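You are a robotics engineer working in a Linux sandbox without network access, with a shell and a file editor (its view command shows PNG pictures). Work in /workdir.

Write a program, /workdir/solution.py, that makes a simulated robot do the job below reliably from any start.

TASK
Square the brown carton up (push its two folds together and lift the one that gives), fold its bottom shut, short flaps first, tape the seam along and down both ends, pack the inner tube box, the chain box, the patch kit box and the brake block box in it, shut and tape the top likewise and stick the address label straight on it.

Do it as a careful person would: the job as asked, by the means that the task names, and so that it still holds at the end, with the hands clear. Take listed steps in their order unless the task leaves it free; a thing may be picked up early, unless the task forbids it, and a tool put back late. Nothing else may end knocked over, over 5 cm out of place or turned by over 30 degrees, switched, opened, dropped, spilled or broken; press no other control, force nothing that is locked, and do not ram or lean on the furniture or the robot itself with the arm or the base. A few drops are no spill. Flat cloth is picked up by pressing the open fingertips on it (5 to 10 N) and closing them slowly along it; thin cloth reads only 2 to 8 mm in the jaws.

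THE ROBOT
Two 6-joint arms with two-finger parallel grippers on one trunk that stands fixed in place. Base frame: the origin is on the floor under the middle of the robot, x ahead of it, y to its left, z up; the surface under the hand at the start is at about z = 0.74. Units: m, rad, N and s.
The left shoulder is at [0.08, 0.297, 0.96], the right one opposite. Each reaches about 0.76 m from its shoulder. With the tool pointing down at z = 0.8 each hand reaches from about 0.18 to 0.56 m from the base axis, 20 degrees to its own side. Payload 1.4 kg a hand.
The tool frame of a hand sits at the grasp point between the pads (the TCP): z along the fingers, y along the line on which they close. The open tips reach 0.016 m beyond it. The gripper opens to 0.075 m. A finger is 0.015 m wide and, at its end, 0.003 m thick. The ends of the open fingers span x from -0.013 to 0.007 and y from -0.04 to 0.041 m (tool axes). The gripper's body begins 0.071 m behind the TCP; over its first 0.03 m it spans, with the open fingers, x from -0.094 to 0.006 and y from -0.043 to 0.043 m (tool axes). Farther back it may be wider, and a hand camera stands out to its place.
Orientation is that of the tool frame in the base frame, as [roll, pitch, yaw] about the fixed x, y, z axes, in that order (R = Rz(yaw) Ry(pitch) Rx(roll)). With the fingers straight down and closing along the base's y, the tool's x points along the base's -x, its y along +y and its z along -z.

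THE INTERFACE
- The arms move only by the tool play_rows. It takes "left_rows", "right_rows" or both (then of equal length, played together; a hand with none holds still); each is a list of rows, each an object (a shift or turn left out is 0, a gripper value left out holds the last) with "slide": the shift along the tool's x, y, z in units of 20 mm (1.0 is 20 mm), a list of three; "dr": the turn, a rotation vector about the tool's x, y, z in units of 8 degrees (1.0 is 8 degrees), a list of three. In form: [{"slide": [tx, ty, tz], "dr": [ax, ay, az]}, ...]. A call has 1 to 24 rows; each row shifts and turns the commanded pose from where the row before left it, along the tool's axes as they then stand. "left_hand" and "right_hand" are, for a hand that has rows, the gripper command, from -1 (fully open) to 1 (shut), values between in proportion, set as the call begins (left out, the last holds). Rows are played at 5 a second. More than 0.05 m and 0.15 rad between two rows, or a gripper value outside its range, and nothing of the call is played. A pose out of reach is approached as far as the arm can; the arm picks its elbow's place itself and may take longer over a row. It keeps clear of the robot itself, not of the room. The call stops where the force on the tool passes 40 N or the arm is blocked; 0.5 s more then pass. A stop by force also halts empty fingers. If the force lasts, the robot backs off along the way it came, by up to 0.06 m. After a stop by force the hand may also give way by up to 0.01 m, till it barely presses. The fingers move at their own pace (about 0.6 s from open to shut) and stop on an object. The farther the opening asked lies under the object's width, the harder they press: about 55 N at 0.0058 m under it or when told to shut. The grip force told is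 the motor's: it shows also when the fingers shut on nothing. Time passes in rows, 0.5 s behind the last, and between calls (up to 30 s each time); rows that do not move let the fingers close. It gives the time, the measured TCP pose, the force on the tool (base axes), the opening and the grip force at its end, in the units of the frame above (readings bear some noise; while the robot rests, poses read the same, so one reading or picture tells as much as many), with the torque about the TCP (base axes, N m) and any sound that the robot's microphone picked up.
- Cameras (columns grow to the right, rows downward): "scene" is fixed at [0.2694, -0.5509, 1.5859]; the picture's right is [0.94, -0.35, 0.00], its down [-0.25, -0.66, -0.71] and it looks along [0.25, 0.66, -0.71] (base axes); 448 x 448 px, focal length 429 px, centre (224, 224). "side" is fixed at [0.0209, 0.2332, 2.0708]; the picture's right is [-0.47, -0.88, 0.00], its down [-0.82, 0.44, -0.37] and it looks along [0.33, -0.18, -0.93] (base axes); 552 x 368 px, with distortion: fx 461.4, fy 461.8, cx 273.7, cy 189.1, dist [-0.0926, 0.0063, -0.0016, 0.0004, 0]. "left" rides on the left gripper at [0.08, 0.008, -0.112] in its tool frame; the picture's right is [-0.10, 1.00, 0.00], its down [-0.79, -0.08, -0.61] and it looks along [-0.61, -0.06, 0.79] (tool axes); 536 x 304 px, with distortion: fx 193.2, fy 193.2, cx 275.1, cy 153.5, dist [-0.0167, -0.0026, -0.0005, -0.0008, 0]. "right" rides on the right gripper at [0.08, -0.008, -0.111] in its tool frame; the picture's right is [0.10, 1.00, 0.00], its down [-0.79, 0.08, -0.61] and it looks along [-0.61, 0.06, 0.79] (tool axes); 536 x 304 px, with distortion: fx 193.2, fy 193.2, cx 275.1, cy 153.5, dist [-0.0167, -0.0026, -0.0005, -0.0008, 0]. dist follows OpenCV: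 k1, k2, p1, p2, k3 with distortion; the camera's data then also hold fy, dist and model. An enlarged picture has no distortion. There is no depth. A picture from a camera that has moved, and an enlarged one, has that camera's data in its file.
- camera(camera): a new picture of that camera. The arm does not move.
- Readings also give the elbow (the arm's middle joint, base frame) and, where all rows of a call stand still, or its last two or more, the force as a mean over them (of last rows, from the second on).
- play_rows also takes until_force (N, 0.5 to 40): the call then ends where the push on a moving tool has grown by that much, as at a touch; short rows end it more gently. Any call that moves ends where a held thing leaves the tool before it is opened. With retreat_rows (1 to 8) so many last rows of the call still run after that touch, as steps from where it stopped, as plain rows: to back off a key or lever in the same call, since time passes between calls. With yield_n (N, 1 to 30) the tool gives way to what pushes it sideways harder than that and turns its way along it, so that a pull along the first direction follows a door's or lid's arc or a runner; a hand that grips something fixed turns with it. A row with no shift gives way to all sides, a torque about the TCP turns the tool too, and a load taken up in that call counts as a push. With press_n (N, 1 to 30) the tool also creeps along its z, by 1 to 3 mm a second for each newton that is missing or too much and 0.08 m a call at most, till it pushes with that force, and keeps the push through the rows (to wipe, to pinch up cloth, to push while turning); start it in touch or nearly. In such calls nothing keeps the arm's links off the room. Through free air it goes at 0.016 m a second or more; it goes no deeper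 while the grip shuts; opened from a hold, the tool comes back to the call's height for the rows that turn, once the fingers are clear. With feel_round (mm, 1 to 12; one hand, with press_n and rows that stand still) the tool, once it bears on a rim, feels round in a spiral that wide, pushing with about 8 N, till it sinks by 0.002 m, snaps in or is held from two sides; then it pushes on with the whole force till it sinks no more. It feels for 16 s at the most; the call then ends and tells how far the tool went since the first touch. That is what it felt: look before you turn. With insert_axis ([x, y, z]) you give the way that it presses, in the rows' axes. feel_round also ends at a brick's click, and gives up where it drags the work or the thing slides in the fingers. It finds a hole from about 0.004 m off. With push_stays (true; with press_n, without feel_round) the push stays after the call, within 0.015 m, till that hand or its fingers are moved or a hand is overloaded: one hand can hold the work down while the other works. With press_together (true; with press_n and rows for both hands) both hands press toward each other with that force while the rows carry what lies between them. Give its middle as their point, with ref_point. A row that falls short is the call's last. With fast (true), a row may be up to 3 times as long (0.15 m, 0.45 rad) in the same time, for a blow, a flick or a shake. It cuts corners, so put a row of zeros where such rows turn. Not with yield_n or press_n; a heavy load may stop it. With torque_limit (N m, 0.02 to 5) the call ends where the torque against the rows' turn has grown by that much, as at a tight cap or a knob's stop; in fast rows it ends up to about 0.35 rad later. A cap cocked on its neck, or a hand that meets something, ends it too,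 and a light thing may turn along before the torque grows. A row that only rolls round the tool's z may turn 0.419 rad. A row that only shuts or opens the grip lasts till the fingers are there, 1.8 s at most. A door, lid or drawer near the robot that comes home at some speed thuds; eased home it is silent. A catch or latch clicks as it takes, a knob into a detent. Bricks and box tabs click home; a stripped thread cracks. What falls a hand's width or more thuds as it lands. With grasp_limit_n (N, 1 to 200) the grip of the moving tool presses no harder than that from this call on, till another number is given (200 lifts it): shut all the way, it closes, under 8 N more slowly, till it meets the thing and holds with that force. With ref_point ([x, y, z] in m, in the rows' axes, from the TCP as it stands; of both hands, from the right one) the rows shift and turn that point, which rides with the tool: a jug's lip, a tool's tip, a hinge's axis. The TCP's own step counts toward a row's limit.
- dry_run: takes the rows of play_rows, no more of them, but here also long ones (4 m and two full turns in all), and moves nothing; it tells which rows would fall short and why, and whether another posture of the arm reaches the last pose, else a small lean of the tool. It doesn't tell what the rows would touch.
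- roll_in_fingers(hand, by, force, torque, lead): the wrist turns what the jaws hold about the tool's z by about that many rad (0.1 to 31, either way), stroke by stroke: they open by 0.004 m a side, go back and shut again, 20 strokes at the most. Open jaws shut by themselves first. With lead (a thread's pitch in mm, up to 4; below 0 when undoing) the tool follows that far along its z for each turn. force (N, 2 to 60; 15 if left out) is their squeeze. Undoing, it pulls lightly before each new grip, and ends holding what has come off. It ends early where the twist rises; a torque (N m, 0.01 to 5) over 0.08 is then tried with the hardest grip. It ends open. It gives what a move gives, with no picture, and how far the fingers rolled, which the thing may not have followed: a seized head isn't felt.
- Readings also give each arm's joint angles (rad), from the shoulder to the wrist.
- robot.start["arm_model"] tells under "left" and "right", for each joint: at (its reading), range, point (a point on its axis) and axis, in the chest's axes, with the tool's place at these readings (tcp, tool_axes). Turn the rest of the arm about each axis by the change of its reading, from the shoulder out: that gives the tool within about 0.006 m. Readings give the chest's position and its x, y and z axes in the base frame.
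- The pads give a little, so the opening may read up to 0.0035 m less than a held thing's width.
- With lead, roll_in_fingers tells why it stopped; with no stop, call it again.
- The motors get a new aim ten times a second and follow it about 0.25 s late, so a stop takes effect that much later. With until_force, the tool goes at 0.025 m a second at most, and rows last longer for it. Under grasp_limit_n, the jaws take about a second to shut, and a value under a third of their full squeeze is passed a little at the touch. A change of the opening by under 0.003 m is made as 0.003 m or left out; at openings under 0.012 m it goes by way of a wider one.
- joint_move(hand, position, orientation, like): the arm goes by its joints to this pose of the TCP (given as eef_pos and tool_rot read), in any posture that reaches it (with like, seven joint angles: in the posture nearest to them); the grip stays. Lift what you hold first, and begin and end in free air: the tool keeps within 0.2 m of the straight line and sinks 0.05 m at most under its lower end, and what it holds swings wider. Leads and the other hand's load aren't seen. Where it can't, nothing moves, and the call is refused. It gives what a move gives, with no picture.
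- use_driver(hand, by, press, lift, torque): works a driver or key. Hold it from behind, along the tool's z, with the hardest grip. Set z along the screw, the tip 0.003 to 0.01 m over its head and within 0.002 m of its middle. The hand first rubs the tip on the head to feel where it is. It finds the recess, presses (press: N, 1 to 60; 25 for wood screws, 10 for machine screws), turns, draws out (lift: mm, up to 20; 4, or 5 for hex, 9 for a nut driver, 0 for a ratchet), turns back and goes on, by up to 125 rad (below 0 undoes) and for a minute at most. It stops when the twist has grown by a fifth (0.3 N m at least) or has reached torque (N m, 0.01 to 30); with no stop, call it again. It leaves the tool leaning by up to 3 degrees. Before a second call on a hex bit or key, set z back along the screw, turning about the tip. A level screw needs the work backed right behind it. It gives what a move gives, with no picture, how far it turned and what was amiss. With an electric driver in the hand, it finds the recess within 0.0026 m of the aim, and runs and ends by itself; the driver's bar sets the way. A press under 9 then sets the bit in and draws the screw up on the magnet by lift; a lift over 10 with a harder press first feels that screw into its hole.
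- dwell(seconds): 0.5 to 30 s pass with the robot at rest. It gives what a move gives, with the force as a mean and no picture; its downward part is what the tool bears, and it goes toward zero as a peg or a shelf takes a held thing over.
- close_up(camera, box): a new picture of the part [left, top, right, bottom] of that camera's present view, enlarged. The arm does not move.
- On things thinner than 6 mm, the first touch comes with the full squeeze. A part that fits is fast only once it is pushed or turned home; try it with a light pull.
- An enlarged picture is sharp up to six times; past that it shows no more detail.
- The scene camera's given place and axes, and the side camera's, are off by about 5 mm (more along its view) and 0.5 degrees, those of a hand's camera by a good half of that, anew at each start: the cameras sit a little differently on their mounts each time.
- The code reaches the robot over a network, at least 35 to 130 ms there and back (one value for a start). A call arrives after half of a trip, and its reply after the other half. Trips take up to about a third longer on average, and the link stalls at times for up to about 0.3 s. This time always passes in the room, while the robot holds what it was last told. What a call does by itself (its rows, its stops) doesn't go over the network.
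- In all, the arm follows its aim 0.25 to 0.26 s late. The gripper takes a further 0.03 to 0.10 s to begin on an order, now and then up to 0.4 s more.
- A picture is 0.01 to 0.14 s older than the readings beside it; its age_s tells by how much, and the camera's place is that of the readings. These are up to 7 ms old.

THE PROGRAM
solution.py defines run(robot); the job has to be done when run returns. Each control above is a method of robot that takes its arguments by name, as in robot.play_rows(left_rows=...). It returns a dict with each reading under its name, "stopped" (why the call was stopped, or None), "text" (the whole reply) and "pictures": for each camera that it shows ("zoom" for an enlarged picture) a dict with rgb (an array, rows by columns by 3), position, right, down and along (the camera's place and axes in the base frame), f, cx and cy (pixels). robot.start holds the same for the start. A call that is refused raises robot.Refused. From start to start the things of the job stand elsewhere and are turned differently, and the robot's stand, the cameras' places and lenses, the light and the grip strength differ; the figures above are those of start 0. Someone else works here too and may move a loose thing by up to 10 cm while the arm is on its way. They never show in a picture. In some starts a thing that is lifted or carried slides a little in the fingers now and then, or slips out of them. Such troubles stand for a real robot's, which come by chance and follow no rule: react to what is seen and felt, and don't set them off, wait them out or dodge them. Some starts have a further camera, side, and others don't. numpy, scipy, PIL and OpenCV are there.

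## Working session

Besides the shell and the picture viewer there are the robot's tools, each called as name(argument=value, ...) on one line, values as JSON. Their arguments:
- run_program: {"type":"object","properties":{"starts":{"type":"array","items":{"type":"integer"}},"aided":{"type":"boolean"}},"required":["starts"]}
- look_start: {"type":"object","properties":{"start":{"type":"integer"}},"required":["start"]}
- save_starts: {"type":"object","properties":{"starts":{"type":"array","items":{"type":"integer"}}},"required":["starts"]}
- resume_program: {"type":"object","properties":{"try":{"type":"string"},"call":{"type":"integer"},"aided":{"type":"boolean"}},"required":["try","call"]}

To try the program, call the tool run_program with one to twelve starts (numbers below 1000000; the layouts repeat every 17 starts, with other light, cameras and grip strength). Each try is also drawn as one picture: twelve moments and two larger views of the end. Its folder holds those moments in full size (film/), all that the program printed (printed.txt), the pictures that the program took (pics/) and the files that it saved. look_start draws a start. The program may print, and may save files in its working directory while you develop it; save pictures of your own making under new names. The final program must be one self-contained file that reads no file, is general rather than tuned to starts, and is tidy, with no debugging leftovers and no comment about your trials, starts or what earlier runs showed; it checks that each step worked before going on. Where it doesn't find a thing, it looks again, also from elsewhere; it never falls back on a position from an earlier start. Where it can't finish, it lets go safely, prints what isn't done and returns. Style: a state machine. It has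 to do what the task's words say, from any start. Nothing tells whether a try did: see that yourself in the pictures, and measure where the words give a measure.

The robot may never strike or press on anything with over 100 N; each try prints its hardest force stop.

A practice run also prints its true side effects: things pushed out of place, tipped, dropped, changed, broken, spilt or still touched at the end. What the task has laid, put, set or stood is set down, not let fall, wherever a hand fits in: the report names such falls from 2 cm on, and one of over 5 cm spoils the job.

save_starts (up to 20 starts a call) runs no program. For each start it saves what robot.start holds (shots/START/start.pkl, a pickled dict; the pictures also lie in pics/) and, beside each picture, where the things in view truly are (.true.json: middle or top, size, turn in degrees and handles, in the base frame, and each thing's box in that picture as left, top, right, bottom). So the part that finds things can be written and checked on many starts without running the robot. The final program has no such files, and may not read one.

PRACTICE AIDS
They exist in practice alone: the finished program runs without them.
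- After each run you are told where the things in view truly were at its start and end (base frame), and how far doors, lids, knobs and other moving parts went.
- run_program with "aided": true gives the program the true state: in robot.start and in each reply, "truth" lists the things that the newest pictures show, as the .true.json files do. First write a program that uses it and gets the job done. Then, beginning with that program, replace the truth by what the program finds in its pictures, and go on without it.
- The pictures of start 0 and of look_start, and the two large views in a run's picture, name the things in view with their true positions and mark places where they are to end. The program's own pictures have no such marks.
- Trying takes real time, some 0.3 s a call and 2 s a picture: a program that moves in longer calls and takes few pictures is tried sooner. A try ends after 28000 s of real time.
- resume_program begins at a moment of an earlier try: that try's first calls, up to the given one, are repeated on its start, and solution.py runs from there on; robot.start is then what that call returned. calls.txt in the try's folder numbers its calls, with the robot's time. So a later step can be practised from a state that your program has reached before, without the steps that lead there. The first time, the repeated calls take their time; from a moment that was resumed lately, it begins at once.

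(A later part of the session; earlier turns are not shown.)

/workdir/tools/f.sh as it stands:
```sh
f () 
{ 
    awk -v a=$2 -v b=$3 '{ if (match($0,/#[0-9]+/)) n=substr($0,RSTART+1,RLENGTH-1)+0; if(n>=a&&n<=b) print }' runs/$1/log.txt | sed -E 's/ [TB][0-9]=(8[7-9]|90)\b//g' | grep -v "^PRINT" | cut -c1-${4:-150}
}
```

```bash
cd /workdir; cat src/40_motion.py
```

```text
# ---------------------------------------------------------------- motion

def shifted(aim, shift, force=ZERO):
    return aim._replace(point=aim.point + shift, force=force)


def blend(a, b, part):
    """The aim that lies this part of the way from a to b, with b's tool point going straight."""
    start = a.point + a.axes @ (b.at - a.at)
    return Aim(start + (b.point - start) * part, a.axes @ rotation(rotation_vector(a.axes.T @ b.axes) * part),
               b.at, a.force + (b.force - a.force) * part)


class Hands:
    """Turns aims in true coordinates into rows for the robot, and keeps track of the replies."""

    def __init__(self, robot):
        self.robot = robot
        self.left, self.right = self.arms = Arm('left'), Arm('right')
        self.reply, self.sounds = None, ''
        self.caution = 0.0      # how much farther than usual the arms keep apart, after the robot has objected
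        self.note(robot.start)
        for arm in self.arms:
            self.restart(arm, arm.read)

    def other(self, arm):
        return self.right if arm is self.left else self.left

    def note(self, reply):
        self.reply = reply
        self.sounds += reply['text'].partition('heard:')[2].partition('\n')[0]
        for arm in self.arms:
            axes = Rotation.from_euler('xyz', reply[arm.name + '_tool_rot']).as_matrix()
            arm.read = arm.joints(np.array(reply[arm.name + '_eef_pos']), axes)

    def listen(self):
        """What has been heard since this was last asked."""
        sounds, self.sounds = self.sounds, ''
        return sounds

    def width(self, arm):
        return self.reply[arm.name + '_gripper_width']

    def borne(self, arm):
        """The force with which something bears a hand up."""
        return self.reply[arm.name + '_force'][2]

    def bites(self, arm):
        """Whether something keeps the jaws wider than they were told to be."""
        return self.width(arm) > arm.opening + 0.001

    @staticmethod
    def restart(arm, q):
        """Begin anew from these commanded joints, with the measured pose as the aim."""
        arm.sent = arm.wanted = q
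        arm.aim = arm.measured()
        arm.lead, arm.trim = np.zeros(6), np.zeros(6)

    def command(self, arm, q):
        """Tell an arm outright where to be; rows only tell it how far to go, and the robot may bend them on its own."""
        pose = arm.chain(q)
        with suppress(self.robot.Refused):
            self.note(self.robot.joint_move(hand=arm.name, position=pose.position.tolist(),
                                            orientation=Rotation.from_matrix(pose.axes).as_euler('xyz').tolist(),
                                            like=list(self.reply[arm.name + '_joint angles'])))

    def hold_still(self, *arms):
        """Command the poses that arms have come to, since after a fault the last command is not known."""
        for arm in arms:
            q = arm.read
            self.command(arm, q)
            self.restart(arm, q)

    @staticmethod
    def row(arm, aim):
        """The row that takes an arm on to the next aim."""
        wanted = arm.command_for(aim)
        arm.trim = arm.trim * np.exp(-np.abs(wanted + arm.trim - arm.wanted).max() / 0.5)
        wanted = wanted + arm.trim
        arm.lead = np.clip(arm.lead + 5 * (wanted - arm.wanted), -LEAD, LEAD)
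        sent = np.clip(wanted + arm.lead, LOWER + 0.01, UPPER - 0.01)
        old, new = arm.chain(arm.sent), arm.chain(sent)
        while norm(new.position - old.position) > 0.049 or angle_between(old.axes, new.axes) > 0.148:
            sent = sent + 0.1 * (arm.sent - sent)
            new = arm.chain(sent)
        arm.aim, arm.wanted, arm.sent = aim, wanted, sent
        return {'slide': ((new.position - old.position) @ old.axes / 0.02).tolist(),
                'dr': (rotation_vector(old.axes.T @ new.axes) / (8 * DEG)).tolist()}

    def play(self, ways, options):
        """Play a row for each aim, in one call; tell what went wrong, if anything."""
        rows = {arm.name + '_rows': [self.row(arm, aim) for aim in way] for arm, way in ways.items()}
        try:
            self.note(self.robot.play_rows(**rows, **options))
        except self.robot.Refused as refusal:
            return str(refusal)
        shortfalls = [line for line in self.reply['text'].splitlines() if 'out of reach' in line]
        return self.reply['stopped'] or ' '.join(shortfalls)

    def move(self, paths, step=0.025, grip=None, rest=0, **options):
        """Take the arms through their aims side by side, at most `step` metres a row."""
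        grip = grip or {}
        paths = {arm: path if isinstance(path, list) else [path] for arm, path in paths.items()}
        paths = {**{arm: [arm.aim] for arm in grip}, **paths}
        ways = {arm: [arm.aim] for arm in paths}
        for i in range(max(map(len, paths.values()))):
            goals = {arm: path[min(i, len(path) - 1)] for arm, path in paths.items()}
            count = 1
            for arm, goal in goals.items():
                old = arm.chain(arm.command_for(ways[arm][-1]) if i else arm.sent)
                new = arm.chain(arm.command_for(goal) + (0 if i else arm.trim + arm.lead))
                count = max(count, int(np.ceil(max(norm(new.position - old.position) / step,
                                                   angle_between(old.axes, new.axes) / min(0.085, 7 * step)))))
            for arm, goal in goals.items():
                ways[arm] += [blend(ways[arm][-1], goal, k / count) for k in range(1, count + 1)]
        ways = {arm: way[1:] + way[-1:] * rest for arm, way in ways.items()}
        for arm, opening in grip.items():
            arm.opening = opening
            options[arm.name + '_hand'] = float(np.clip(1 - 2 * opening / OPEN, -1, 1))
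        for first in range(0, max(map(len, ways.values())), 24):
            fault = self.play({arm: way[first:first + 24] for arm, way in ways.items()}, options)
            if fault and 'this posture; short by 0.0 m' in fault:     # the tool has only been leant a little
                aims = {arm: arm.aim for arm in ways}
                self.hold_still(*ways)
                fault = self.play({arm: [blend(arm.aim, aim, 0.5), aim] for arm, aim in aims.items()}, {})
            if fault:
                kind = Crowded if 'other arm' in fault else Slip if 'left the tool' in fault else Trouble
                self.caution += 0.012 * (kind is Crowded)
                self.hold_still(*self.arms)
                raise kind(f'a move was cut short: {fault}')

    def draw_off(self, arm, shift, step=0.025):
        """Shift a hand away from its work; it leans as little as keeps the arm off its stops."""
        leans = np.stack(grid(*[np.arange(-20, 21, 5) * DEG] * 3), -1)
        aims = shifted(arm.aim, shift)._replace(axes=rotation(leans) @ arm.aim.axes)
        merit = np.minimum(joint_slack(arm.command_for(aims)), 0.02) - 0.01 * norm(leans)
        self.move({arm: pick(aims, merit.argmax())}, step)

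    def settle(self, *arms, within=0.0015, tries=3):
        """Trim away what friction has left between the aim and the tool, except along its push."""
        for _ in range(tries):
            unsettled = []
            for arm in arms:
                q = arm.solve(arm.aim)
                levers = arm.levers(q, arm.aim.at)
                error = q - arm.true_joints(arm.read) + SAG * (levers @ arm.aim.force + arm.load_torque(q))
                if arm.aim.force.any():
                    along = levers @ arm.aim.force
                    error -= along / STIFFNESS * (along @ error) / (along @ (along / STIFFNESS))
                if norm(error @ levers) > within or np.abs(error).max() > 10 * within:
                    arm.trim = arm.trim + 0.8 * np.clip(error, -0.04, 0.04)
                    unsettled.append(arm)
            if not unsettled:
                return
            self.move({arm: arm.aim for arm in unsettled})

    def grip(self, arm, opening, force=200):
        """Open or shut the jaws where they are, and give the width that they come to."""
        self.move({}, grip={arm: opening}, rest=3 if force == 200 else 7, grasp_limit_n=force)
        return self.width(arm)

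    def feel_table(self, aims):
        """Set shut fingertips on the table; give, for each hand, by how much its height reads too great."""
        def lowest(aim):
            return (aim.point + (TIP_CORNERS - aim.at) @ aim.axes.T)[:, 2].min() - TABLE

        aims = {arm: shifted(aim, -lowest(aim) * UP) for arm, aim in aims.items()}
        self.move({arm: [shifted(aim, 0.006 * UP), shifted(aim, -0.003 * UP, -3 * UP), shifted(aim, -0.002 * UP, -UP)]
                   for arm, aim in aims.items()}, step=0.008)
        return {arm: lowest(arm.measured()) for arm in aims}

    def feel_ahead(self, arm, direction, reach, step):
        """Creep along a direction until the tool stays two steps behind its aim; give how far it got."""
        start = arm.aim
        for way in np.arange(2 * step, reach + step / 2, step):
            self.move({arm: shifted(start, way * direction)})
            reached = (arm.measured(start.at).point - start.point) @ direction
            if way - reached > 2 * step:
                break
        return reached

    def spheres_of_other(self, arm):
        other = self.other(arm)
        sweep = sweep_of(other, other.true_joints(other.read), other.sent)
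        return sweep._replace(radii=sweep.radii + self.caution)

    def route(self, arm, goal, blocks):
        """The joint vectors that lead to an aim; added caution is given up where it leaves no way."""
        others = self.spheres_of_other(arm)
        with suppress(Trouble):
            if room_of(arm, arm.solve(goal), arm.command_for(goal), [], others) > -0.008:
                return find_route(arm, arm.solve(arm.aim), arm.solve(goal), blocks, others)
        if self.caution < 0.001:
            raise Trouble(f'the {arm.name} arm has no free way')
        self.caution -= 0.006
        return self.route(arm, goal, blocks)

    def travel(self, arm, goal, blocks, opening=None):
        """Take one arm through free air to an aim; the jaws narrow before it sets out, or widen when it is there."""
        if opening is not None and opening < arm.opening:
            self.grip(arm, opening)
        if norm((arm.sent - arm.read - arm.load_torque(arm.read) / STIFFNESS) * LEVERS) > 0.018:
            self.hold_still(arm)
        q, path = arm.solve(arm.aim), []
        for stop in self.route(arm, goal, blocks):
            count = int(np.ceil(np.abs(stop - q).max() / 0.17 + 1e-9))
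            path += [arm.aim_of(q + (stop - q) * k / count) for k in range(1, count + 1)]
            q = stop
        if norm(arm.command_for(goal) - arm.command_for(arm.aim)) > 1e-4:
            self.move({arm: path[:-1] + [goal]}, step=0.04)
            self.command(arm, arm.sent)
        if opening is not None and opening > arm.opening:
            self.grip(arm, opening)
```

```bash
cd /workdir; source tools/f.sh; f 139_start167 322 345 210; echo; f 139_start169 392 408 210; echo; f 139_start171 318 336 210
```

```text
   #322 None ['heard: rip']
   roll #322 [ 0.085  0.012  0.     0.5   -4.   ] [86.  2. 10.]
#330 tape_far_end carton 0.396 -0.104 0.871 u88 z-1.00 th88 T0=-6 | off 2 sl 4.08/0.05 0s -0 -0 -1 yaw+0.2 th+0 T0+6 
   #332 None ['heard: rip']
   roll #332 [ 0.108  0.012  0.     0.5   -4.   ] [107.   2.  10.]
   roll #333 [ 0.122  0.008  0.     0.    -1.   ] [121.   1.   9.]
   #334 None ['right hand out of reach, approached as far as the arm can: row 4 (row 4: the arm would meet the other arm; short by 0.005 m and 0.0 rad)']
   #334 REFUSED it found no way there; nothing moved ['_roll', 'roll', 'move', 'hold_still', 'command'] {'hand': 'left', 'position': [0.34149999999999997, -0.09299999999999992, 0.9397], 'orientation': [-2.908, 
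   #334 REFUSED it found no way there; nothing moved ['_roll', 'roll', 'move', 'hold_still', 'command'] {'hand': 'right', 'position': [0.41380000000000006, 0.22819999999999993, 0.9548999999999997], 'orientation
   roll #336 [ 0.134 -0.015  0.     0.     0.   ] [135.   1.  -9.]
   #337 None ['heard: rip, rip']
   roll #337 [ 0.126 -0.06   6.     0.     0.   ] [130.  -0. -56.]
   #338 None ['left hand out of reach, approached as far as the arm can: row 4 (row 4: the arm would meet the other arm; short by 0.008 m and 0.035 rad)']
   #338 REFUSED it found no way there; nothing moved ['attempt', 'tape_far_end', 'move', 'hold_still', 'command'] {'hand': 'left', 'position': [0.3436999999999999, -0.09400000000000003, 0.9427000000000003], 'or
   #338 REFUSED it found no way there; nothing moved ['attempt', 'tape_far_end', 'move', 'hold_still', 'command'] {'hand': 'right', 'position': [0.40900000000000003, 0.22260000000000002, 0.9198000000000001], 'o
TROUBLE a move was cut short: left hand out of reach, approached as far as the arm can: row 4 (row 4: the arm would meet the other arm; short by 0.008 m and 0.035 rad) #338 ['tape_far_end:2822', 'move:1435']
l [ 0.351 -0.08   0.937] err [0 0 0] dq [0. 0. 0. 0. 0. 0.] F [0. 0. 0.] w 0.0000
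r [0.404 0.223 0.919] err [0 0 0] dq [0. 0. 0. 0. 0. 0.] F [ 0.  0. -2.] w 0.0219
=== #338 take_stock t=543 cpu=92 
   #340 stopped in row 2 (left hand): the arm was blocked (hand on something outside); the commanded pose is now the measured one []
   #345 None ['heard: snap']

#394 tape_far_end carton 0.413 -0.099 0.871 u86 z-1.00 th89 T0=-2 T1=3 | off 4 sl 3.90/0.03 0s -7 +2 -1 yaw+0.1 th-1 T3+6 
   #396 None ['heard: rip']
   roll #396 [ 0.108  0.012  5.     0.5   -4.   ] [108.  -1.  11.]
   roll #397 [ 0.122  0.008  5.     0.    -1.   ] [124.  -1.   3.]
   roll #398 [ 0.134 -0.015  5.     0.     0.   ] [134.   0. -17.]
   #399 None ['heard: rip']
   roll #399 [ 0.126 -0.06  11.     0.     0.   ] [128.   1. -63.]
   #401 None ['left hand out of reach, approached as far as the arm can: row 2 (row 2: the arm would meet the other arm; short by 0.034 m and 0.035 rad)']
TROUBLE a move was cut short: left hand out of reach, approached as far as the arm can: row 2 (row 2: the arm would meet the other arm; short by 0.034 m and 0.035 rad) #403 ['tape_far_end:2823', 'stand_back:231
l [ 0.37  -0.088  0.985] err [0 0 0] dq [ 0.  -0.1 -0.1 -0.1  0.  -0. ] F [-0.   0.3  0.9] w 0.0000
r [0.429 0.219 0.93 ] err [0 0 0] dq [ 0.  -0.1 -0.   0.2  0.1 -2. ] F [-0.2 -0.1 -0.7] w 0.0219
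=== #403 take_stock t=640 cpu=94 
   #408 None ['heard: snap']

#324 tape_far_end carton 0.389 -0.097 0.871 u94 z-1.00 th89 T0=-4 T1=2 | off 4 sl 3.72/0.04 0s -2 -0 -1 yaw+0.2 th-0 T3+3 
   #326 None ['heard: rip']
   roll #326 [ 0.108  0.012 -5.     0.5   -4.   ] [107.   0.   9.]
   roll #327 [ 0.122  0.008 -5.     0.    -1.   ] [122.   1.   8.]
   roll #328 [ 0.134 -0.015 -5.     0.     0.   ] [132.   3. -18.]
   #329 None ["right hand out of reach, approached as far as the arm can: row 7 (row 7: the arm would meet the robot's body; short by 0.004 m and 0.017 rad)", 'the right forearm leant on something, up to 7 N', 
   #330 None ['the right forearm leant on something, up to 7 N']
   #331 None ['the right forearm leant on something, up to 6 N']
TROUBLE a move was cut short: right hand out of reach, approached as far as the arm can: row 7 (row 7: the arm would meet the robot's body; short by 0.004 m and 0.017 rad) #331 ['tape_far_end:2819', 'roll:2809'
l [ 0.339 -0.082  0.939] err [0 0 0] dq [-0.   0.4  0.2  1.9 -0.2 -0. ] F [-0.2  0.6 -2.6] w 0.0000
r [0.366 0.223 0.902] err [0 0 0] dq [-0.   0.1 -0.2  0.2  0.3 -2.8] F [0.3 0.  0.2] w 0.0217
=== #331 take_stock t=545 cpu=88 
   #332 None ['the right forearm leant on something, up to 6 N']
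   #336 None ['heard: snap']
```

```bash
cd /workdir; grep -n "TAPE_\|def tape_\|def brace_plan\|def taping_plan\|def roller_aim" src/35_holds.py | head -40
```

```text
332:def brace_plan(world, arm, lid, others):
347:def roller_aim(hold, lid, along, height, slope, ahead=0.0, up=0.0):
356:TAPE_BEFORE = (-WALL_RUN - 0.02, -WALL_DEPTH, 79, 0, 0)
357:TAPE_UP = [(-WALL_RUN, -WALL_DEPTH, 79, 0, 0), (-WALL_RUN, -WALL_DEPTH, 79, 4, 0), (-WALL_RUN, -0.02, 79, 4, 0)]
358:TAPE_CLIMB = [(-WALL_RUN + 0.8 * rise, rise - 0.003, 79, 2.5, 0) for rise in np.arange(0, 0.035, 0.006)]
359:TAPE_OVER = [(-0.108, ROLLER_RADIUS, 79, 1.5, -4), (-0.015, ROLLER_RADIUS, 92, 1, -4.5)]
360:TAPE_BACK = [(-0.015, 0.035, 92, 0, 0), (-WALL_RUN - 0.02, 0.035, 79, 0, 0)]
361:TAPE_OFF = [(WALL_RUN + 0.012, -0.05, 42, 0, 0), (WALL_RUN + 0.045, -0.02, 56, 0, 0),
365:def tape_along(slope):
370:def tape_to_edge(slope):
374:def tape_round(slope, beyond=0.008):
379:def tape_down(slope):
384:def tape_braced(slope):
396:def taping_plan(world, left, right, lid, holds):
402:                                  for place in [TAPE_BEFORE] + TAPE_UP + TAPE_CLIMB[:4] + TAPE_OVER], blocks)
404:            way = [roller_aim(hold, lid, *place) for place in tape_along(slope) + tape_braced(slope) + TAPE_OFF]
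```

```bash
cd /workdir; sed -n 300,440p src/35_holds.py; cat src/30_plan.py
```

```text
                    blocks, np.abs(swivel) / 10) for part in np.linspace(0, 1, 9)[1:]]
    return choose(arm, stages, 0.022, rigid=True)


def second_bend_plan(world, arm, carton, side, others):
    """The second long flap bent as far as the first one leaves room for, and eased back."""
    start = carton.flaps[side, carton.upper_end()]
    return search([(angle, (68 - angle) / 2) for angle in (68, 63, 58)], lambda angle: bend_plan(
        world, arm, carton, side, [*np.linspace(start, angle, 5), SET * angle], others), 5)


def long_flaps_cost(world, left, right, carton, first, others=None):
    """The cost of the holds that shut the long flaps, with this one before the other."""
    hold, cost = first_bend_plan(world, right, carton, first, others)
    holding, half_shut = swept(right, hold[-1:], 0.022), carton.bent(SHORT_SIDES, 88).bent([first], FIRST_BEND)
    if cost < UNFIT:
        cost += second_bend_plan(world, left, half_shut, 4 - first, holding)[1]
    return cost + seam_plan(world, left, half_shut.bent([4 - first], 30), holding, None)[1]


def shutting_cost(world, left, right, carton, first):
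    """The cost of all the holds that shut the upper end, with this long flap before the other."""
    side, carton = carton.left_side(), carton.squared()
    span, cost = span_plan(world, left, carton, first)
    spanning = swept(left, span[-1:], OPEN)
    cost += long_flaps_cost(world, left, right, carton.bent(SHORT_SIDES, 92), first, spanning)
    if cost < UNFIT:
        cost += short_flap_plan(world, left, carton, side)[1]
        cost += short_flap_plan(world, right, carton, 2 - side, spanning)[1]
    return cost


def brace_plan(world, arm, lid, others):
    """Shut fingertips that press the carton to the table beside the seam."""
    index, along, across = grid(np.arange(len(STEEP)), (-0.06, -0.02, 0.02, 0.06), (-0.048, 0.048))
    point = lid.centre + np.c_[along, -across] @ lid.axes[:, :2].T
    cost = 3 * np.abs(along - 0.02) + 2 * (1 + STEEP[index, 2, 2])
    return choose(arm, [Stage(touch_aims(point + above * UP, -UP, STEEP[index], force), world.around(), cost, others)
                        for above, force in ((0.025, 0), (0, 13))], 0, rigid=True)


def gun_hold(lean, flipped):
    """A hold on the gun's handle, in the gun's frame; flipped, the hand camera looks over the roll."""
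    along = -0.06 if flipped else 0.001 * lean - 0.082
    return Aim(vec(along, HANDLE[1], -0.002), turn(LEFT, -lean) @ DOWN @ turn(UP, 180 * flipped))


def roller_aim(hold, lid, along, height, slope, ahead=0.0, up=0.0):
    """The gun's roller at a place in the seam's plane, with the gun sloping down to it from its handle."""
    axes = axes_from(LEFT, -vec(np.cos(slope * DEG), 0, np.sin(slope * DEG))) @ hold.axes
    return placed(Aim(vec(along, 0, height), axes, (ROLLER - hold.point) @ hold.axes, vec(ahead, 0, up)), lid)


# Places of the roller, as (along the seam, over the lid, slope of the gun, push along the seam, push upward).
WALL_RUN, WALL_DEPTH = LENGTH / 2 + BOARD + ROLLER_RADIUS, 0.045
FAR_DEPTH = 0.06    # the tape ends up to two centimetres behind the roller
TAPE_BEFORE = (-WALL_RUN - 0.02, -WALL_DEPTH, 79, 0, 0)
TAPE_UP = [(-WALL_RUN, -WALL_DEPTH, 79, 0, 0), (-WALL_RUN, -WALL_DEPTH, 79, 4, 0), (-WALL_RUN, -0.02, 79, 4, 0)]
TAPE_CLIMB = [(-WALL_RUN + 0.8 * rise, rise - 0.003, 79, 2.5, 0) for rise in np.arange(0, 0.035, 0.006)]
TAPE_OVER = [(-0.108, ROLLER_RADIUS, 79, 1.5, -4), (-0.015, ROLLER_RADIUS, 92, 1, -4.5)]
TAPE_BACK = [(-0.015, 0.035, 92, 0, 0), (-WALL_RUN - 0.02, 0.035, 79, 0, 0)]
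TAPE_OFF = [(WALL_RUN + 0.012, -0.05, 42, 0, 0), (WALL_RUN + 0.045, -0.02, 56, 0, 0),
            (WALL_RUN + 0.05, 0.045, 60, 0, 0)]


def tape_along(slope):
    return [(0.03, ROLLER_RADIUS, 70, 1, -4.5), (0.06, ROLLER_RADIUS, 45, 1, -4.5),
            (0.085, ROLLER_RADIUS, slope, 0.5, -4)]


def tape_to_edge(slope):
    return [(along, ROLLER_RADIUS, slope, 0.5, -4) for along in (0.062, 0.108)]


def tape_round(slope, beyond=0.008):
    return [(0.122, 0.0085, slope, 0, -1), (WALL_RUN + beyond, 0.003, slope, 0, 0),
            (WALL_RUN + beyond, -0.015, slope, 0, 0)]


def tape_down(slope):
    return [(WALL_RUN, -0.015, slope, -4, 0), (WALL_RUN, -FAR_DEPTH, slope + 6, -4, -0.5),
            (WALL_RUN, -FAR_DEPTH, slope + 6, 0, 0)]


def tape_braced(slope):
    """The places that the roller goes through while the left hand braces the carton."""
    return tape_to_edge(slope) + tape_round(slope) + tape_down(slope)


def with_gun(arm, hold):
    loaded = copy(arm)
    loaded.load(hold, GUN_SPHERES, GUN_WEIGHT, ROLL)
    loaded.opening = 0.02
    return loaded


def taping_plan(world, left, right, lid, holds):
    """A hold on the gun and its slope at the far wall, low enough for the left arm to reach over it."""
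    options, blocks = [], world.around()
    for hold in holds:
        loaded = with_gun(right, hold)
        start = way_cost(loaded, [roller_aim(hold, lid, *place)
                                  for place in [TAPE_BEFORE] + TAPE_UP + TAPE_CLIMB[:4] + TAPE_OVER], blocks)
        for slope in range(-10, 36, 5) if start < UNFIT else (20,):
            way = [roller_aim(hold, lid, *place) for place in tape_along(slope) + tape_braced(slope) + TAPE_OFF]
            options.append(((hold, slope, swept(loaded, way[3:-3])),
                            start + way_cost(loaded, way, blocks) + 0.02 * abs(slope)))
    return search(options, lambda option: (option[:2], brace_plan(world, left, lid, option[2])[1]), 2.5)


TAPING_HOLDS = [gun_hold(lean, True) for lean in range(-12, 13, 3)]
GUN_HOLDS = [gun_hold(lean, False) for lean in (0, 10, 20, 30, 40)] + TAPING_HOLDS
GUN_JAWS = 0.055


def grasp_costs(arm, holds, thing, blocks, opening):
    """The cost of each hold on a thing that lies on the table, with the way down to it."""
    return np.max([posture_costs(arm, Stage(shifted(placed(holds, thing), above * UP), blocks), opening)[1]
                   for above in (0, 0.07)], 0)


def gun_costs(world, arm, gun, holds):
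    return grasp_costs(arm, stack(holds), gun, world.all_but('gun'), GUN_JAWS)


def gun_aside(world, arm, gun):
    """A place for the gun well to the right and across the arm, where it can be gripped the other way round."""
    here, options = gun_costs(world, arm, gun, GUN_HOLDS), []
    for distance, direction, across in zip(*grid(np.arange(0.33, 0.5, 0.03), range(-70, -10, 5), (70, 82, 94))):
        axes = turn(UP, direction + across)
        centre = arm.base + distance * heading(direction) - axes @ HANDLE
        place = gun._replace(centre=vec(*centre[:2], gun.centre[2]), axes=axes)
        centres, radii = place.centre + GUN_SPHERES[:, :3] @ axes.T, GUN_SPHERES[:, 3]
        if centres[:, 0].min() > world.table_edge + 0.02 and clearance(centres, radii, world.all_but('gun')) > 0.025:
            cost = np.min(here + gun_costs(world, arm, place, GUN_HOLDS))
            cost += gun_costs(world, arm, place, TAPING_HOLDS).mean()
            options.append((place, cost + 60 * max(centres[:, 1].max() + 0.54, 0) + 3 * apart(place, gun)))
    return best_of(options or [(gun, 0)], 'lay the gun ready')


def box_holds(half):
# ---------------------------------------------------------------- posture planning

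def clearance(centres, radii, blocks, others=None):
    """The least gap, less each block's margin, from a stack of sphere sets to blocks and other spheres."""
    least = np.full(centres.shape[:-2], 1.0)
    flat = centres.reshape(-1, 3).astype(np.float32)
    for block in blocks:
        outside = np.abs((flat - np.float32(block.centre)) @ np.float32(block.axes)) - np.float32(block.half)
        x, y, z = outside.T
        gap = np.sqrt(np.maximum(x, 0) ** 2 + np.maximum(y, 0) ** 2 + np.maximum(z, 0) ** 2)
        gap += np.minimum(np.maximum(np.maximum(x, y), z), 0)
        least = np.minimum(least, (gap.reshape(centres.shape[:-1]) - radii).min(-1) - block.margin)
    if others is not None:
        places, sizes = np.float32(others[0]), np.float32(others[1])
        squares = (dot(batch, batch)[:, None] - 2 * batch @ places.T + dot(places, places)
                   for batch in np.array_split(flat, 1 + len(flat) * len(places) // 100000))
        gap = np.concatenate([(np.sqrt(np.maximum(square, 0)) - sizes).min(-1) for square in squares])
        least = np.minimum(least, (gap.reshape(centres.shape[:-1]) - radii).min(-1))
    return least


def room_of(arm, q, command, blocks, others, opening=None):
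    """An arm's clearance as it truly stands, and as the robot reckons it from its commands."""
    true, radii = arm.spheres(q, opening)
    told = arm.spheres(command, opening)[0] - arm.shift
    return np.minimum(clearance(true, radii, blocks, others and (others.true, others.radii + 0.01)),
                      clearance(told, radii, TRUNK, others and (others.told, others.radii + 0.015)))


def all_attitudes():
    """Tool frames spread over every direction from straight down to a little over level."""
    frames = []
    for lean in range(0, 106, 15):
        count = max(1, round(24 * np.sin(lean * DEG)))
        toward, roll = grid(np.arange(count) * 360 / count, np.arange(0, 360, 20))
        frames.append(turn(UP, toward) @ turn(LEFT, -lean) @ turn(UP, roll) @ DOWN)
    return np.concatenate(frames)


ATTITUDES = all_attitudes()
STEEP = ATTITUDES[ATTITUDES[:, 2, 2] < -0.85]
TIGHT = 50.0    # a plan that costs this much leaves no room for error, and is only taken for want of a better one
UNFIT = 5000.0  # one that costs this much breaks a joint stop or runs into something

Sweep = namedtuple('Sweep', 'true told radii')
Stage = namedtuple('Stage', 'aims blocks cost others', defaults=(0.0, None))
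Stage.__doc__ = 'One waypoint: a stack of aims to choose from, the obstacles then, and a cost for each aim.'


def touch_aims(point, direction, attitudes=ATTITUDES, force=0.0):
    """Aims that put the leading corner of the shut fingertips on a point, pushing along a direction."""
    corner = TIP_CORNERS[np.argmax(direction @ attitudes @ TIP_CORNERS.T, -1)]
    return Aim(point, attitudes, corner, force * direction)


def placed(aims, frame):
    """Aims that are given in a thing's own frame, in the base frame."""
    return Aim(frame.centre + aims.point @ frame.axes.T, frame.axes @ aims.axes, aims.at, aims.force @ frame.axes.T)


def carried(aim, old, new):
    """An aim that has gone along with a thing from its old pose to its new one."""
    return placed(Aim((aim.point - old.centre) @ old.axes, old.axes.T @ aim.axes, aim.at, aim.force @ old.axes), new)


def pick(aims, index):
    count = max(len(aims.axes) if aims.axes.ndim == 3 else 1, len(np.atleast_2d(aims.point)))
    return Aim(*(np.broadcast_to(part, (count,) + shape)[index]
                 for part, shape in zip(aims, ((3,), (3, 3), (3,), (3,)))))


def stack(aims):
    return Aim(*map(np.array, zip(*aims)))


def sweep_of(arm, q, command, opening=None):
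    (true, radii), (told, _) = arm.spheres(q, opening), arm.spheres(command, opening)
    return Sweep(true.reshape(-1, 3), told.reshape(-1, 3) - arm.shift, np.resize(radii, true.size // 3))


def swept(arm, aims, opening=None):
    """The spheres of an arm at all these aims together."""
    return sweep_of(arm, arm.solve(stack(aims)), arm.command_for(stack(aims)), opening)


def posture_costs(arm, stage, opening=None):
    """The joints for each aim of a stage, and a cost that grows near stops and obstacles."""
    q, command = np.atleast_2d(arm.solve(stage.aims), arm.command_for(stage.aims))
    slack = joint_slack(command)
    cost = 15 * np.maximum(0.3 - slack, 0) ** 2 + TIGHT * (slack < 0.03) + UNFIT * (slack < 0) + stage.cost
    worth = np.argsort(cost)[:max(20, np.sum(cost < UNFIT))]
    gap = np.full(len(q), -0.05)
    gap[worth] = room_of(arm, q[worth], command[worth], stage.blocks, stage.others, opening)
    return q, cost + 4000 * np.maximum(0.015 - gap, 0) ** 2 + TIGHT * (gap < 0) + UNFIT * (gap < -0.006)


def way_cost(arm, aims, blocks, opening=None, others=None):
    costs = posture_costs(arm, Stage(stack(aims), blocks, 0, others), opening)[1]
    return costs.max() + costs.mean()


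def choose(arm, stages, opening=None, rigid=False):
    """The cheapest smooth run of aims, one from each stage (if rigid, the same one), and its cost."""
    solved = [posture_costs(arm, stage, opening) for stage in stages]
    if rigid:
        costs = np.array(np.broadcast_arrays(*(cost for _, cost in solved)))
        total = costs.max(0) + costs.mean(0)
        return [pick(stage.aims, total.argmin()) for stage in stages], total.min()
    kept = [np.argsort(cost)[:400] for _, cost in solved]
    total, came_from = solved[0][1][kept[0]], []
    for i in range(1, len(stages)):
        before, after = solved[i - 1][0][kept[i - 1]], solved[i][0][kept[i]]
        change = dot(before, before)[:, None] - 2 * before @ after.T + dot(after, after)
        options = total[:, None] + 3 * change + 6 * change ** 2
        came_from.append(options.argmin(0))
        total = options.min(0) + solved[i][1][kept[i]]
    route = [total.argmin()]
    for links in came_from[::-1]:
        route.insert(0, links[route[0]])
    return [pick(stage.aims, keep[i]) for stage, keep, i in zip(stages, kept, route)], total.min()


def cheapest(plans):
    return min(plans, key=lambda pair: pair[1])


def best_of(plans, what):
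    """The cheapest of some (plan, cost) pairs, provided that it can be carried out."""
    plan, cost = cheapest(plans)
    if cost >= UNFIT:
        raise Trouble(f'no posture serves to {what}')
    return plan


def search(options, rate, enough, most=30):
    """Rate (option, cost) pairs further, cheapest first, until one adds little enough; give the best pair.

    More than the most are rated only while none of them can be carried out.
    """
    best = (None, np.inf)
    for count, (option, cost) in enumerate(sorted(options, key=lambda pair: pair[1])):
        if best[1] <= cost + enough or best[0] and cost >= UNFIT or count >= most and best[1] < UNFIT:
            break
        plan, more = rate(option)
        best = cheapest([best, (plan, cost + more)])
    return best


def find_route(arm, start, goal, blocks, others):
    """Joint vectors that lead through free air from one posture to another, as far from things as they can."""
    def room(q):
        return room_of(arm, q, q - arm.offset, blocks, others)

    def length(a, b):
        return norm((b - a) * LEVERS)

    def free(a, b, count=13):
        """Whether the straight way in joint space keeps its distance; less will do near an end that has less."""
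        a, b = np.broadcast_arrays(a, b)
        part, span = np.linspace(0, 1, count), length(a, b)[..., None]
        gaps = room(a[..., None, :] + (b - a)[..., None, :] * part[:, None])
        needed = [np.maximum(gap + 0.06 * away, np.minimum(gap + 0.3 * away, 0.004)) - 0.002
                  for gap, away in ((gaps[..., :1], span * part), (gaps[..., -1:], span * (1 - part)))]
        return np.all(gaps >= np.minimum(distance, np.minimum(*needed)), -1)

    def routes(spread):
        yield [goal]
        stops = start + (goal - start) * random.beta(0.6, 0.6, (500, 1)) + random.normal(0, spread, (500, 6)) / LEVERS
        stops = stops[(joint_slack(arm.reading_for(stops)) > 0.1)
                      & (length(stops, arm.solve(arm.aim_of(stops))) < 1e-6)]
        stops = stops[(room(stops) > distance + 0.008) & (stops[:, 1:4].sum(1) > 0.3)][:150]
        stops = stops[np.argsort(length(start, stops) + length(stops, goal))]
        firsts, lasts = free(start, stops), free(stops, goal)
        yield from ([stop, goal] for stop in stops[firsts & lasts])
        seconds = stops[lasts][:25]
        for first in stops[firsts][:12]:
            yield from ([first, second, goal] for second in seconds[free(first, seconds)][:3])

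    random = np.random.default_rng(0)
    for distance, spread in [*product((0.026, 0.012), (0.03, 0.07, 0.14)), (0.012, 0.22)]:
        for route in routes(spread):
            if all(free(a, b, 3 + int(length(a, b) / 0.003)) for a, b in zip([start] + route, route)):
                return route
    raise Trouble(f'the {arm.name} arm has no free way')
```

```bash
cd /workdir; cat src/10_arm.py; sed -n 1,93p src/00_head.py | head -60
```

```text
# ---------------------------------------------------------------- arm geometry

LOWER = vec(-2.58, -1.536, 0.035, -1.536, -1.536, -2.059)
UPPER = vec(2.58, 2.059, 3.054, 1.536, 1.536, 2.059)
UPPER_ARM, FOREARM, ELBOW_SET, WRIST_LINK = 0.264, 0.2523, 0.2402, 0.0741
WRIST_TO_TCP = vec(0.044, 0, 0.1662)
STIFFNESS = vec(250, 200, 200, 10, 11, 10)           # of the servos, N m / rad
SAG = vec(0, 0.0004, 0.0014, 0.006, 0.006, 0)        # give that the motors cannot read, rad / N m
LEAD = vec(0.1, 0.25, 0.2, 0.9, 0.7, 0.7) * DEG      # command ahead of a moving joint, for friction
LEVERS = vec(0.4, 0.4, 0.4, 0.2, 0.2, 0.1)           # about how far each joint moves the hand, m / rad
OPEN = 0.075
TIP = vec(0, 0, 0.016)
TIP_CORNERS = np.array([[x, y, 0.016] for x in (0.006, -0.010) for y in (-0.003, 0.003)])

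# Spheres (x, y, z, radius) that fill the hand, in tool axes; a finger's y counts from its pad.
FINGER_SPHERES = np.array([
    [0.002, 0.004, -0.004, 0.005], [-0.022, 0.003, -0.004, 0.005],
    [-0.002, 0.009, -0.024, 0.010], [-0.025, 0.008, -0.024, 0.009], [-0.043, 0.004, -0.024, 0.006],
    [-0.006, 0.013, -0.044, 0.014], [-0.035, 0.013, -0.044, 0.014], [-0.063, 0.005, -0.044, 0.007],
    [-0.010, 0.018, -0.060, 0.018], [-0.040, 0.018, -0.060, 0.018], [-0.080, 0.008, -0.062, 0.012]])
HAND_SPHERES = np.array(
    [[x, y, -0.086, 0.019] for x in (-0.078, -0.044, -0.01) for y in (-0.026, 0.026)]
    + [[x, 0, -0.116, 0.009] for x in np.linspace(-0.002, 0.064, 7)]
    + [[-0.044, 0, z, 0.033] for z in (-0.12, -0.16)] + [[0.086, y, -0.12, 0.019] for y in (-0.014, 0.014)])
LINK_RADII = vec(0.032, 0.036, 0.05, 0.038, 0.044, 0.044, 0.044, 0.044, 0.046, 0.035, 0.035)

Chain = namedtuple('Chain', 'position axes joint_axes joint_points')
Aim = namedtuple('Aim', 'point axes at force', defaults=(ZERO, ZERO))
Aim.__doc__ = 'The tool point `at` is to lie at `point`, and push there with `force`.'


class Arm:
    """One arm: its kinematics, how its readings are off, and what it was last told."""

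    def __init__(self, name):
        self.name = name
        self.side = 1 if name == 'left' else -1
        self.base = vec(0.06, 0.3 * self.side, 0.96)
        self.offset = np.zeros(6)       # true joint angles less their readings
        self.shift = np.zeros(3)        # true place of the arm less its nominal one
        self.opening = OPEN
        self.cargo = np.zeros((0, 4))   # spheres of what the hand carries, in tool axes
        self.weight = (0.0, ZERO)       # its weight and centre
        self.read = self.sent = self.wanted = self.aim = None
        self.lead = np.zeros(6)
        self.trim = np.zeros(6)

    def chain(self, q):
        """Forward kinematics of the nominal arm, for any stack of joint vectors."""
        q = np.moveaxis(q, -1, 0)[..., None]
        out = np.cos(q[0]) * AHEAD + np.sin(q[0]) * LEFT
        across = np.cross(UP, out)

        def ray(angle):
            return out * np.sin(angle) + UP * np.cos(angle)

        shoulder = self.base + 0.02 * out
        elbow = shoulder + UPPER_ARM * ray(q[1])
        cuff = elbow + FOREARM * ray(q[1] + q[2] - ELBOW_SET)
        link = ray(q[1] + q[2] + q[3])
        wrist = cuff + WRIST_LINK * link
        under = np.cross(across, link)
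        z = link * np.cos(q[4]) + across * np.sin(q[4])
        x = under * np.cos(q[5]) + np.cross(z, under) * np.sin(q[5])
        axes = np.stack([x, np.cross(z, x), z], -1)
        return Chain(wrist + axes @ WRIST_TO_TCP, axes,
                     np.stack([UP + 0 * out, across, across, across, -under, z], -2),
                     np.stack([self.base + 0 * out, shoulder, elbow, cuff, wrist, wrist], -2))

    def joints(self, position, axes):
        """Inverse kinematics of the nominal arm; out of reach, the elbow comes out straight."""
        reach = position - axes @ WRIST_TO_TCP - self.base
        out = unit(reach * vec(1, 1, 0))
        across = np.cross(UP, out)
        x, z = axes[..., 0], axes[..., 2]
        pitch = (np.arctan2(dot(z, out), z[..., 2]) + 0.5) % (2 * np.pi) - 0.5
        link = out * np.sin(pitch)[..., None] + UP * np.cos(pitch)[..., None]
        under = np.cross(across, link)
        cuff = reach - WRIST_LINK * link
        far, high = dot(cuff, out) - 0.02, cuff[..., 2]
        bend = np.arccos(np.clip(
            (far ** 2 + high ** 2 - UPPER_ARM ** 2 - FOREARM ** 2) / (2 * UPPER_ARM * FOREARM), -1, 1))
        shoulder = np.arctan2(far, high) - np.arctan2(FOREARM * np.sin(bend), UPPER_ARM + FOREARM * np.cos(bend))
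        return np.stack([np.arctan2(out[..., 1], out[..., 0]), shoulder, bend + ELBOW_SET,
                         pitch - shoulder - bend - ELBOW_SET, np.arcsin(np.clip(dot(z, across), -1, 1)),
                         np.arctan2(dot(np.cross(under, x), z), dot(under, x))], -1)

    def weight_torque(self, q):
        """The torque of the arm's own weight on each joint."""
        chain = self.chain(q)
        _, shoulder, elbow, cuff, wrist, _ = np.moveaxis(chain.joint_points, -2, 0)
        z = chain.axes[..., 2]
        centres = np.stack([shoulder, (shoulder + elbow) / 2, (elbow + cuff) / 2,
                            wrist + 0.05 * chain.joint_axes[..., 4, :], wrist + 0.03 * z, wrist + 0.09 * z], -2)
        beyond = np.triu(np.ones((6, 6))) * vec(0, 1.47, 0.98, 0.47, 0.35, 0.6) * 9.81
        moment = beyond @ centres - beyond.sum(1)[:, None] * chain.joint_points
        return dot(chain.joint_axes, np.cross(UP, moment))

    def true_joints(self, reading):
        return reading + self.offset + SAG * self.weight_torque(reading)

    def reading_for(self, q):
        return q - self.offset - SAG * self.weight_torque(q)

    def solve(self, aim):
        return self.joints(aim.point - dot(aim.axes, aim.at[..., None, :]) - self.shift, aim.axes)

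    def aim_of(self, q, at=ZERO):
        chain = self.chain(q)
        return Aim(chain.position + self.shift + chain.axes @ at, chain.axes, at)

    def raised(self):
        """The aim at which the hand is up and out of the way."""
        return self.aim_of(vec(0, -25, 80, 80, 0, 0) * DEG)

    def measured(self, at=ZERO):
        """Where a tool point truly is now."""
        return self.aim_of(self.true_joints(self.read), at)

    def levers(self, q, at):
        """Rows: how a tool point moves with each joint; also the torque of a push there."""
        chain = self.chain(q)
        point = chain.position + dot(chain.axes, at[..., None, :])
        return np.cross(chain.joint_axes, point[..., None, :] - chain.joint_points)

    def load_torque(self, q):
        return self.levers(q, self.weight[1]) @ (self.weight[0] * UP)

    def command_for(self, aim):
        """The joint command under which the servos hold this aim, its push and the load."""
        q = self.solve(aim)
        torque = dot(self.levers(q, aim.at), aim.force[..., None, :]) + self.load_torque(q)
        return self.reading_for(q) + torque * (1 / STIFFNESS + SAG)

    def load(self, hold, spheres, weight, balance):
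        """Note a thing in the hand; the hold, its spheres and its point of balance are in the thing's frame."""
        self.cargo = np.c_[(spheres[:, :3] - hold.point) @ hold.axes + hold.at, spheres[:, 3]]
        self.weight = (weight, (balance - hold.point) @ hold.axes + hold.at)

    def unload(self):
        self.cargo, self.weight = np.zeros((0, 4)), (0.0, ZERO)

    def spheres(self, q, opening=None):
        """Centres and radii of spheres that fill the arm, the hand and its cargo."""
        gap = vec(0, (self.opening if opening is None else opening) / 2, 0, 0)
        hand = np.vstack([FINGER_SPHERES + gap, (FINGER_SPHERES + gap) * vec(1, -1, 1, 1), HAND_SPHERES, self.cargo])
        chain = self.chain(q)
        _, shoulder, elbow, cuff, wrist, _ = np.moveaxis(chain.joint_points, -2, 0)
        motor = chain.joint_axes[..., 4, :]
        knuckle = elbow + 0.09 * np.cross(unit(cuff - elbow), chain.joint_axes[..., 1, :])
        links = [wrist + 0.03 * motor, wrist + 0.067 * motor, (wrist + cuff) / 2 + 0.037 * motor]
        links += [cuff + (knuckle - cuff) * part for part in (0, 0.2, 0.4, 0.6, 0.8)]
        links += [elbow + (shoulder - elbow) * part for part in (0, 0.3, 0.6)]
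        centres = chain.position[..., None, :] + hand[:, :3] @ np.swapaxes(chain.axes, -1, -2)
        return np.concatenate([centres, np.stack(links, -2)], -2) + self.shift, np.r_[hand[:, 3], LINK_RADII]


def joint_slack(command):
    """How far a joint command stays from the nearest stop or from a straight elbow."""
    return np.minimum(np.minimum(command - LOWER, UPPER - command).min(-1), command[..., 2] - ELBOW_SET - 0.2)


"""Squares up, folds, tapes, packs and labels a carton with two soft-jointed arms.

The file has five layers: arm geometry, models of the things on the table, posture
planning and motion, vision, and the state machine that does the job.
"""
from collections import Counter, namedtuple
from contextlib import suppress
from copy import copy
from functools import lru_cache
from itertools import cycle, product

import cv2
import numpy as np
from scipy.ndimage import maximum_filter1d
from scipy.spatial.transform import Rotation

DEG = np.pi / 180
TABLE = 0.74
AHEAD, LEFT, UP = np.eye(3)
ZERO = np.zeros(3)
DOWN = np.diag([-1.0, 1.0, -1.0])


class Trouble(Exception):
    """A step did not work out; the state machine decides what to do next."""


class Slip(Trouble):
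    """A held thing has slid in the fingers, or out of them."""


class Crowded(Trouble):
    """The robot has cut a move short to keep its arms apart."""


def vec(*parts):
    return np.array(parts, float)


def norm(v):
    return np.linalg.norm(v, axis=-1)


def unit(v):
    return v / norm(v)[..., None]


def dot(a, b):
    return np.sum(a * b, axis=-1)


def rotation(vector):
    vector = np.asarray(vector, float)
    return Rotation.from_rotvec(vector.reshape(-1, 3)).as_matrix().reshape(vector.shape + (3,))


def rotation_vector(matrix):
    return Rotation.from_matrix(matrix).as_rotvec()
```

```bash
cd /workdir; for r in 167 169 171; do grep "^===" runs/139_start$r/log.txt | awk '{printf "%s:%s ", $2, $3}' | cut -c1-700; echo; echo; done; ls runs/139_start167/pics | head -0; ls runs/139_start167/ kept/139_start167 2>/dev/null | head -60 | tr '\n' ' '; cat exp/lab.py | head -60
```

```text
#0:survey #66:lay_gun_ready #98:open_up #154:square_up #179:stand_up #198:fold_short_flaps #228:fold_long_flaps #269:hold_seam #284:tape #313:tape_far_end #338:take_stock #391:lay_gun_ready #425:check_tape #441:lay_on_side #459:stand_up #476:pack #513:pack #557:pack #603:pack #637:pack #682:pack #718:pack #765:fold_short_flaps #798:fold_long_flaps #837:hold_seam #854:tape #886:tape_far_end #935:check_tape #950:return_gun #980:take_label #1002:lay_label #1023:press_label #1050:finish end:#1053 


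#0:survey #68:lay_gun_ready #101:open_up #203:square_up #228:stand_up #245:true_up #268:fold_short_flaps #299:fold_long_flaps #332:hold_seam #348:tape #380:tape_far_end #403:take_stock #459:check_tape #470:lay_on_side #488:stand_up #507:pack #555:pack #586:pack #632:pack #677:pack #677:fetch_box #692:pack #725:pack #770:fold_short_flaps #801:fold_long_flaps #833:hold_seam #847:tape #876:tape_far_end #920:check_tape #932:return_gun #965:take_label #986:lay_label #1006:press_label #1036:finish end:#1039 


#0:survey #68:lay_gun_ready #94:open_up #153:square_up #178:stand_up #197:fold_short_flaps #225:fold_long_flaps #262:hold_seam #276:tape #307:tape_far_end #331:take_stock #382:check_tape #393:lay_on_side #410:stand_up #427:pack #471:pack #506:pack #550:pack #585:pack #632:pack #664:pack #708:stand_up #725:fold_short_flaps #755:fold_long_flaps #790:hold_seam #806:tape #840:tape_far_end #885:check_tape #896:return_gun #923:take_label #948:lay_label #964:press_label #994:finish end:#997 


runs/139_start167/: calls.txt film film.png finds.pkl kept kept_film log.txt pics printed.txt solution.py state1002.pkl state1023.pkl state1050.pkl state1053.pkl state154.pkl state179.pkl state198.pkl state228.pkl state269.pkl state284.pkl state313.pkl state338.pkl state391.pkl state425.pkl state441.pkl state459.pkl state476.pkl state513.pkl state557.pkl state603.pkl state637.pkl state66.pkl state682.pkl state718.pkl state765.pkl state798.pkl state837.pkl state854.pkl state886.pkl state935.pkl state950.pkl state98.pkl state980.pkl exec(open('/workdir/exp/replay.py').read())
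mock_eyes(); MOCK=True
def world_of(n):
    os.environ['LAY']=str(n); r=Rb(); r.start=pickle.load(open('/workdir/shots/%d/start.pkl'%(n%17),'rb')); H=Hands(r); W=World(); E=Eyes.__new__(Eyes); E.hands,E.world=H,W; H.travel=lambda *a:0; E.survey(); return H,W
def standing(W,x=.395,y=-.08,u=86,shut=True):
    c=Carton(ZERO,np.eye(3),90,{(s,e):90*(e<0 or shut) for s in range(4) for e in(1,-1)}).resting().at(vec(x,y),u); W.things['carton']=c; return c
exec(open('/workdir/exp/why.py').read()); log=print
def job_at(path):
    d=load_state('/workdir/runs/'+path); J=Job.__new__(Job); J.__dict__.update(d['J']); J.hands,J.world=d['H'],d['W']; J.left,J.right=J.hands.arms; J.held={getattr(J,a):h for a,h in J.held.items()}; return J
```

```bash
cd /workdir; source tools/f.sh; f 139_start171 276 333 330 | grep -v "^#" | cut -c1-330 | tail -32; grep -n "TRUNK" src/*.py; grep -c leant runs/13[0-9]_*/log.txt | grep -v ":0"
```

```text
=== #276 tape t=444 cpu=75 
   #302 None ['heard: rip']
   roll #302 [-0.126 -0.02  79.     4.     0.   ] [-121.   -2.  -16.]
   roll #303 [-0.126 -0.003 79.     2.5    0.   ] [-122.   -3.   -2.]
   roll #304 [-0.121  0.003 79.     2.5    0.   ] [-121.   -1.    2.]
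   roll #305 [-0.116  0.009 79.     2.5    0.   ] [-114.   -5.   13.]
   roll #306 [-0.111  0.015 79.     2.5    0.   ] [-86.  -5.  19.]
   #307 None ['heard: rip, rip']
   roll #307 [-0.015  0.012 92.     1.    -4.5  ] [-8. -5. 16.]
=== #307 tape_far_end t=498 cpu=86 
   #314 None ['heard: rip, rip, rip']
   #315 None ['heard: rip']
   #316 None ['heard: rip']
   roll #316 [ 0.085  0.012 -5.     0.5   -4.   ] [84.  0.  9.]
   #326 None ['heard: rip']
   roll #326 [ 0.108  0.012 -5.     0.5   -4.   ] [107.   0.   9.]
   roll #327 [ 0.122  0.008 -5.     0.    -1.   ] [122.   1.   8.]
   roll #328 [ 0.134 -0.015 -5.     0.     0.   ] [132.   3. -18.]
   #329 None ["right hand out of reach, approached as far as the arm can: row 7 (row 7: the arm would meet the robot's body; short by 0.004 m and 0.017 rad)", 'the right forearm leant on something, up to 7 N', 'heard: rip']
   #330 None ['the right forearm leant on something, up to 7 N']
   #331 None ['the right forearm leant on something, up to 6 N']
TROUBLE a move was cut short: right hand out of reach, approached as far as the arm can: row 7 (row 7: the arm would meet the robot's body; short by 0.004 m and 0.017 rad) #331 ['tape_far_end:2819', 'roll:2809', '_roll:3269', 'roll:2745', 'move:1435']
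l [ 0.339 -0.082  0.939] err [0 0 0] dq [-0.   0.4  0.2  1.9 -0.2 -0. ] F [-0.2  0.6 -2.6] w 0.0000
r [0.366 0.223 0.902] err [0 0 0] dq [-0.   0.1 -0.2  0.2  0.3 -2.8] F [0.3 0.  0.2] w 0.0217
=== #331 take_stock t=545 cpu=88 
   #332 None ['the right forearm leant on something, up to 6 N']
src/20_things.py:180:TRUNK = [Block(vec(0.02, 0, 0.825), LEVEL, vec(0.137, 0.45, 0.027), 0.015),
src/20_things.py:184:UNSEEN = TRUNK + [TABLE_TOP._replace(margin=0.1), Block(vec(0.8, 0, TABLE), LEVEL, vec(0.22, 1, 0.23)),
src/20_things.py:241:        return TRUNK + [block for name, thing in self.things.items() if name not in names
src/30_plan.py:27:                      clearance(told, radii, TRUNK, others and (others.told, others.radii + 0.015)))
src/55_eyes.py:115:    return locate(LOOKS['carton'], [flat], pictures, TRUNK, ON_TABLE, vec(0.25, 0.35, 60)).thing
src/55_eyes.py:293:            picture.attend(LOOKS['table'], self.world.carton.blocks() + TRUNK)
runs/139_start171/log.txt:4
```

```bash
cd /workdir; cat exp/why.py | head -40; grep -h leant runs/13[0-9]_*/log.txt | cut -c1-260 | head -30
```

```text
_choose=choose; _way_cost=way_cost; WHY=[]
def explain(arm,stages,aims,opening,cost):
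    o=[]
    for i,(s,a) in enumerate(zip(stages,aims)):
        q=arm.solve(a); c=arm.command_for(a); sp=arm.spheres(q,opening)
        if joint_slack(c)<.03: o.append('%d:joints%s'%(i,(c/DEG).round().astype(int)))
        tl=arm.spheres(c,opening)[0]-arm.shift; O=s.others
        for k,P,B,o2 in [(b.centre.round(2),sp[0],[b],None) for b in s.blocks]+[('trunk*',tl,TRUNK,None)]+([('arm',sp[0],[],(O.true,O.radii+.01)),('arm*',tl,[],(O.told,O.radii+.015))] if O else []):
            g=clearance(P[:,None],sp[1][:,None],B,o2)
            if g.min()<0: o.append('%d:%s sph%d/%d %.0fmm'%(i,k,g.argmin(),len(g),1e3*g.min()))
    WHY.append('%s %s %.0f of %d: %s'%(__import__('sys')._getframe(2).f_code.co_name,arm.name,cost,len(stages),'; '.join(o[:6])))
def choose(arm,stages,opening=None,rigid=False):
    aims,cost=_choose(arm,stages,opening,rigid)
    if cost>=UNFIT: explain(arm,stages,aims,opening,cost)
    return aims,cost
def way_cost(arm,aims,blocks,opening=None,others=None):
    cost=_way_cost(arm,aims,blocks,opening,others)
    if cost>=UNFIT and (len(WHY)<3 or MOCK): explain(arm,[Stage(a,blocks,0,others) for a in aims],aims,opening,cost)
    return cost
   #329 None ["right hand out of reach, approached as far as the arm can: row 7 (row 7: the arm would meet the robot's body; short by 0.004 m and 0.017 rad)", 'the right forearm leant on something, up to 7 N', 'heard: rip']
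   #330 None ['the right forearm leant on something, up to 7 N']
   #331 None ['the right forearm leant on something, up to 6 N']
   #332 None ['the right forearm leant on something, up to 6 N']
```

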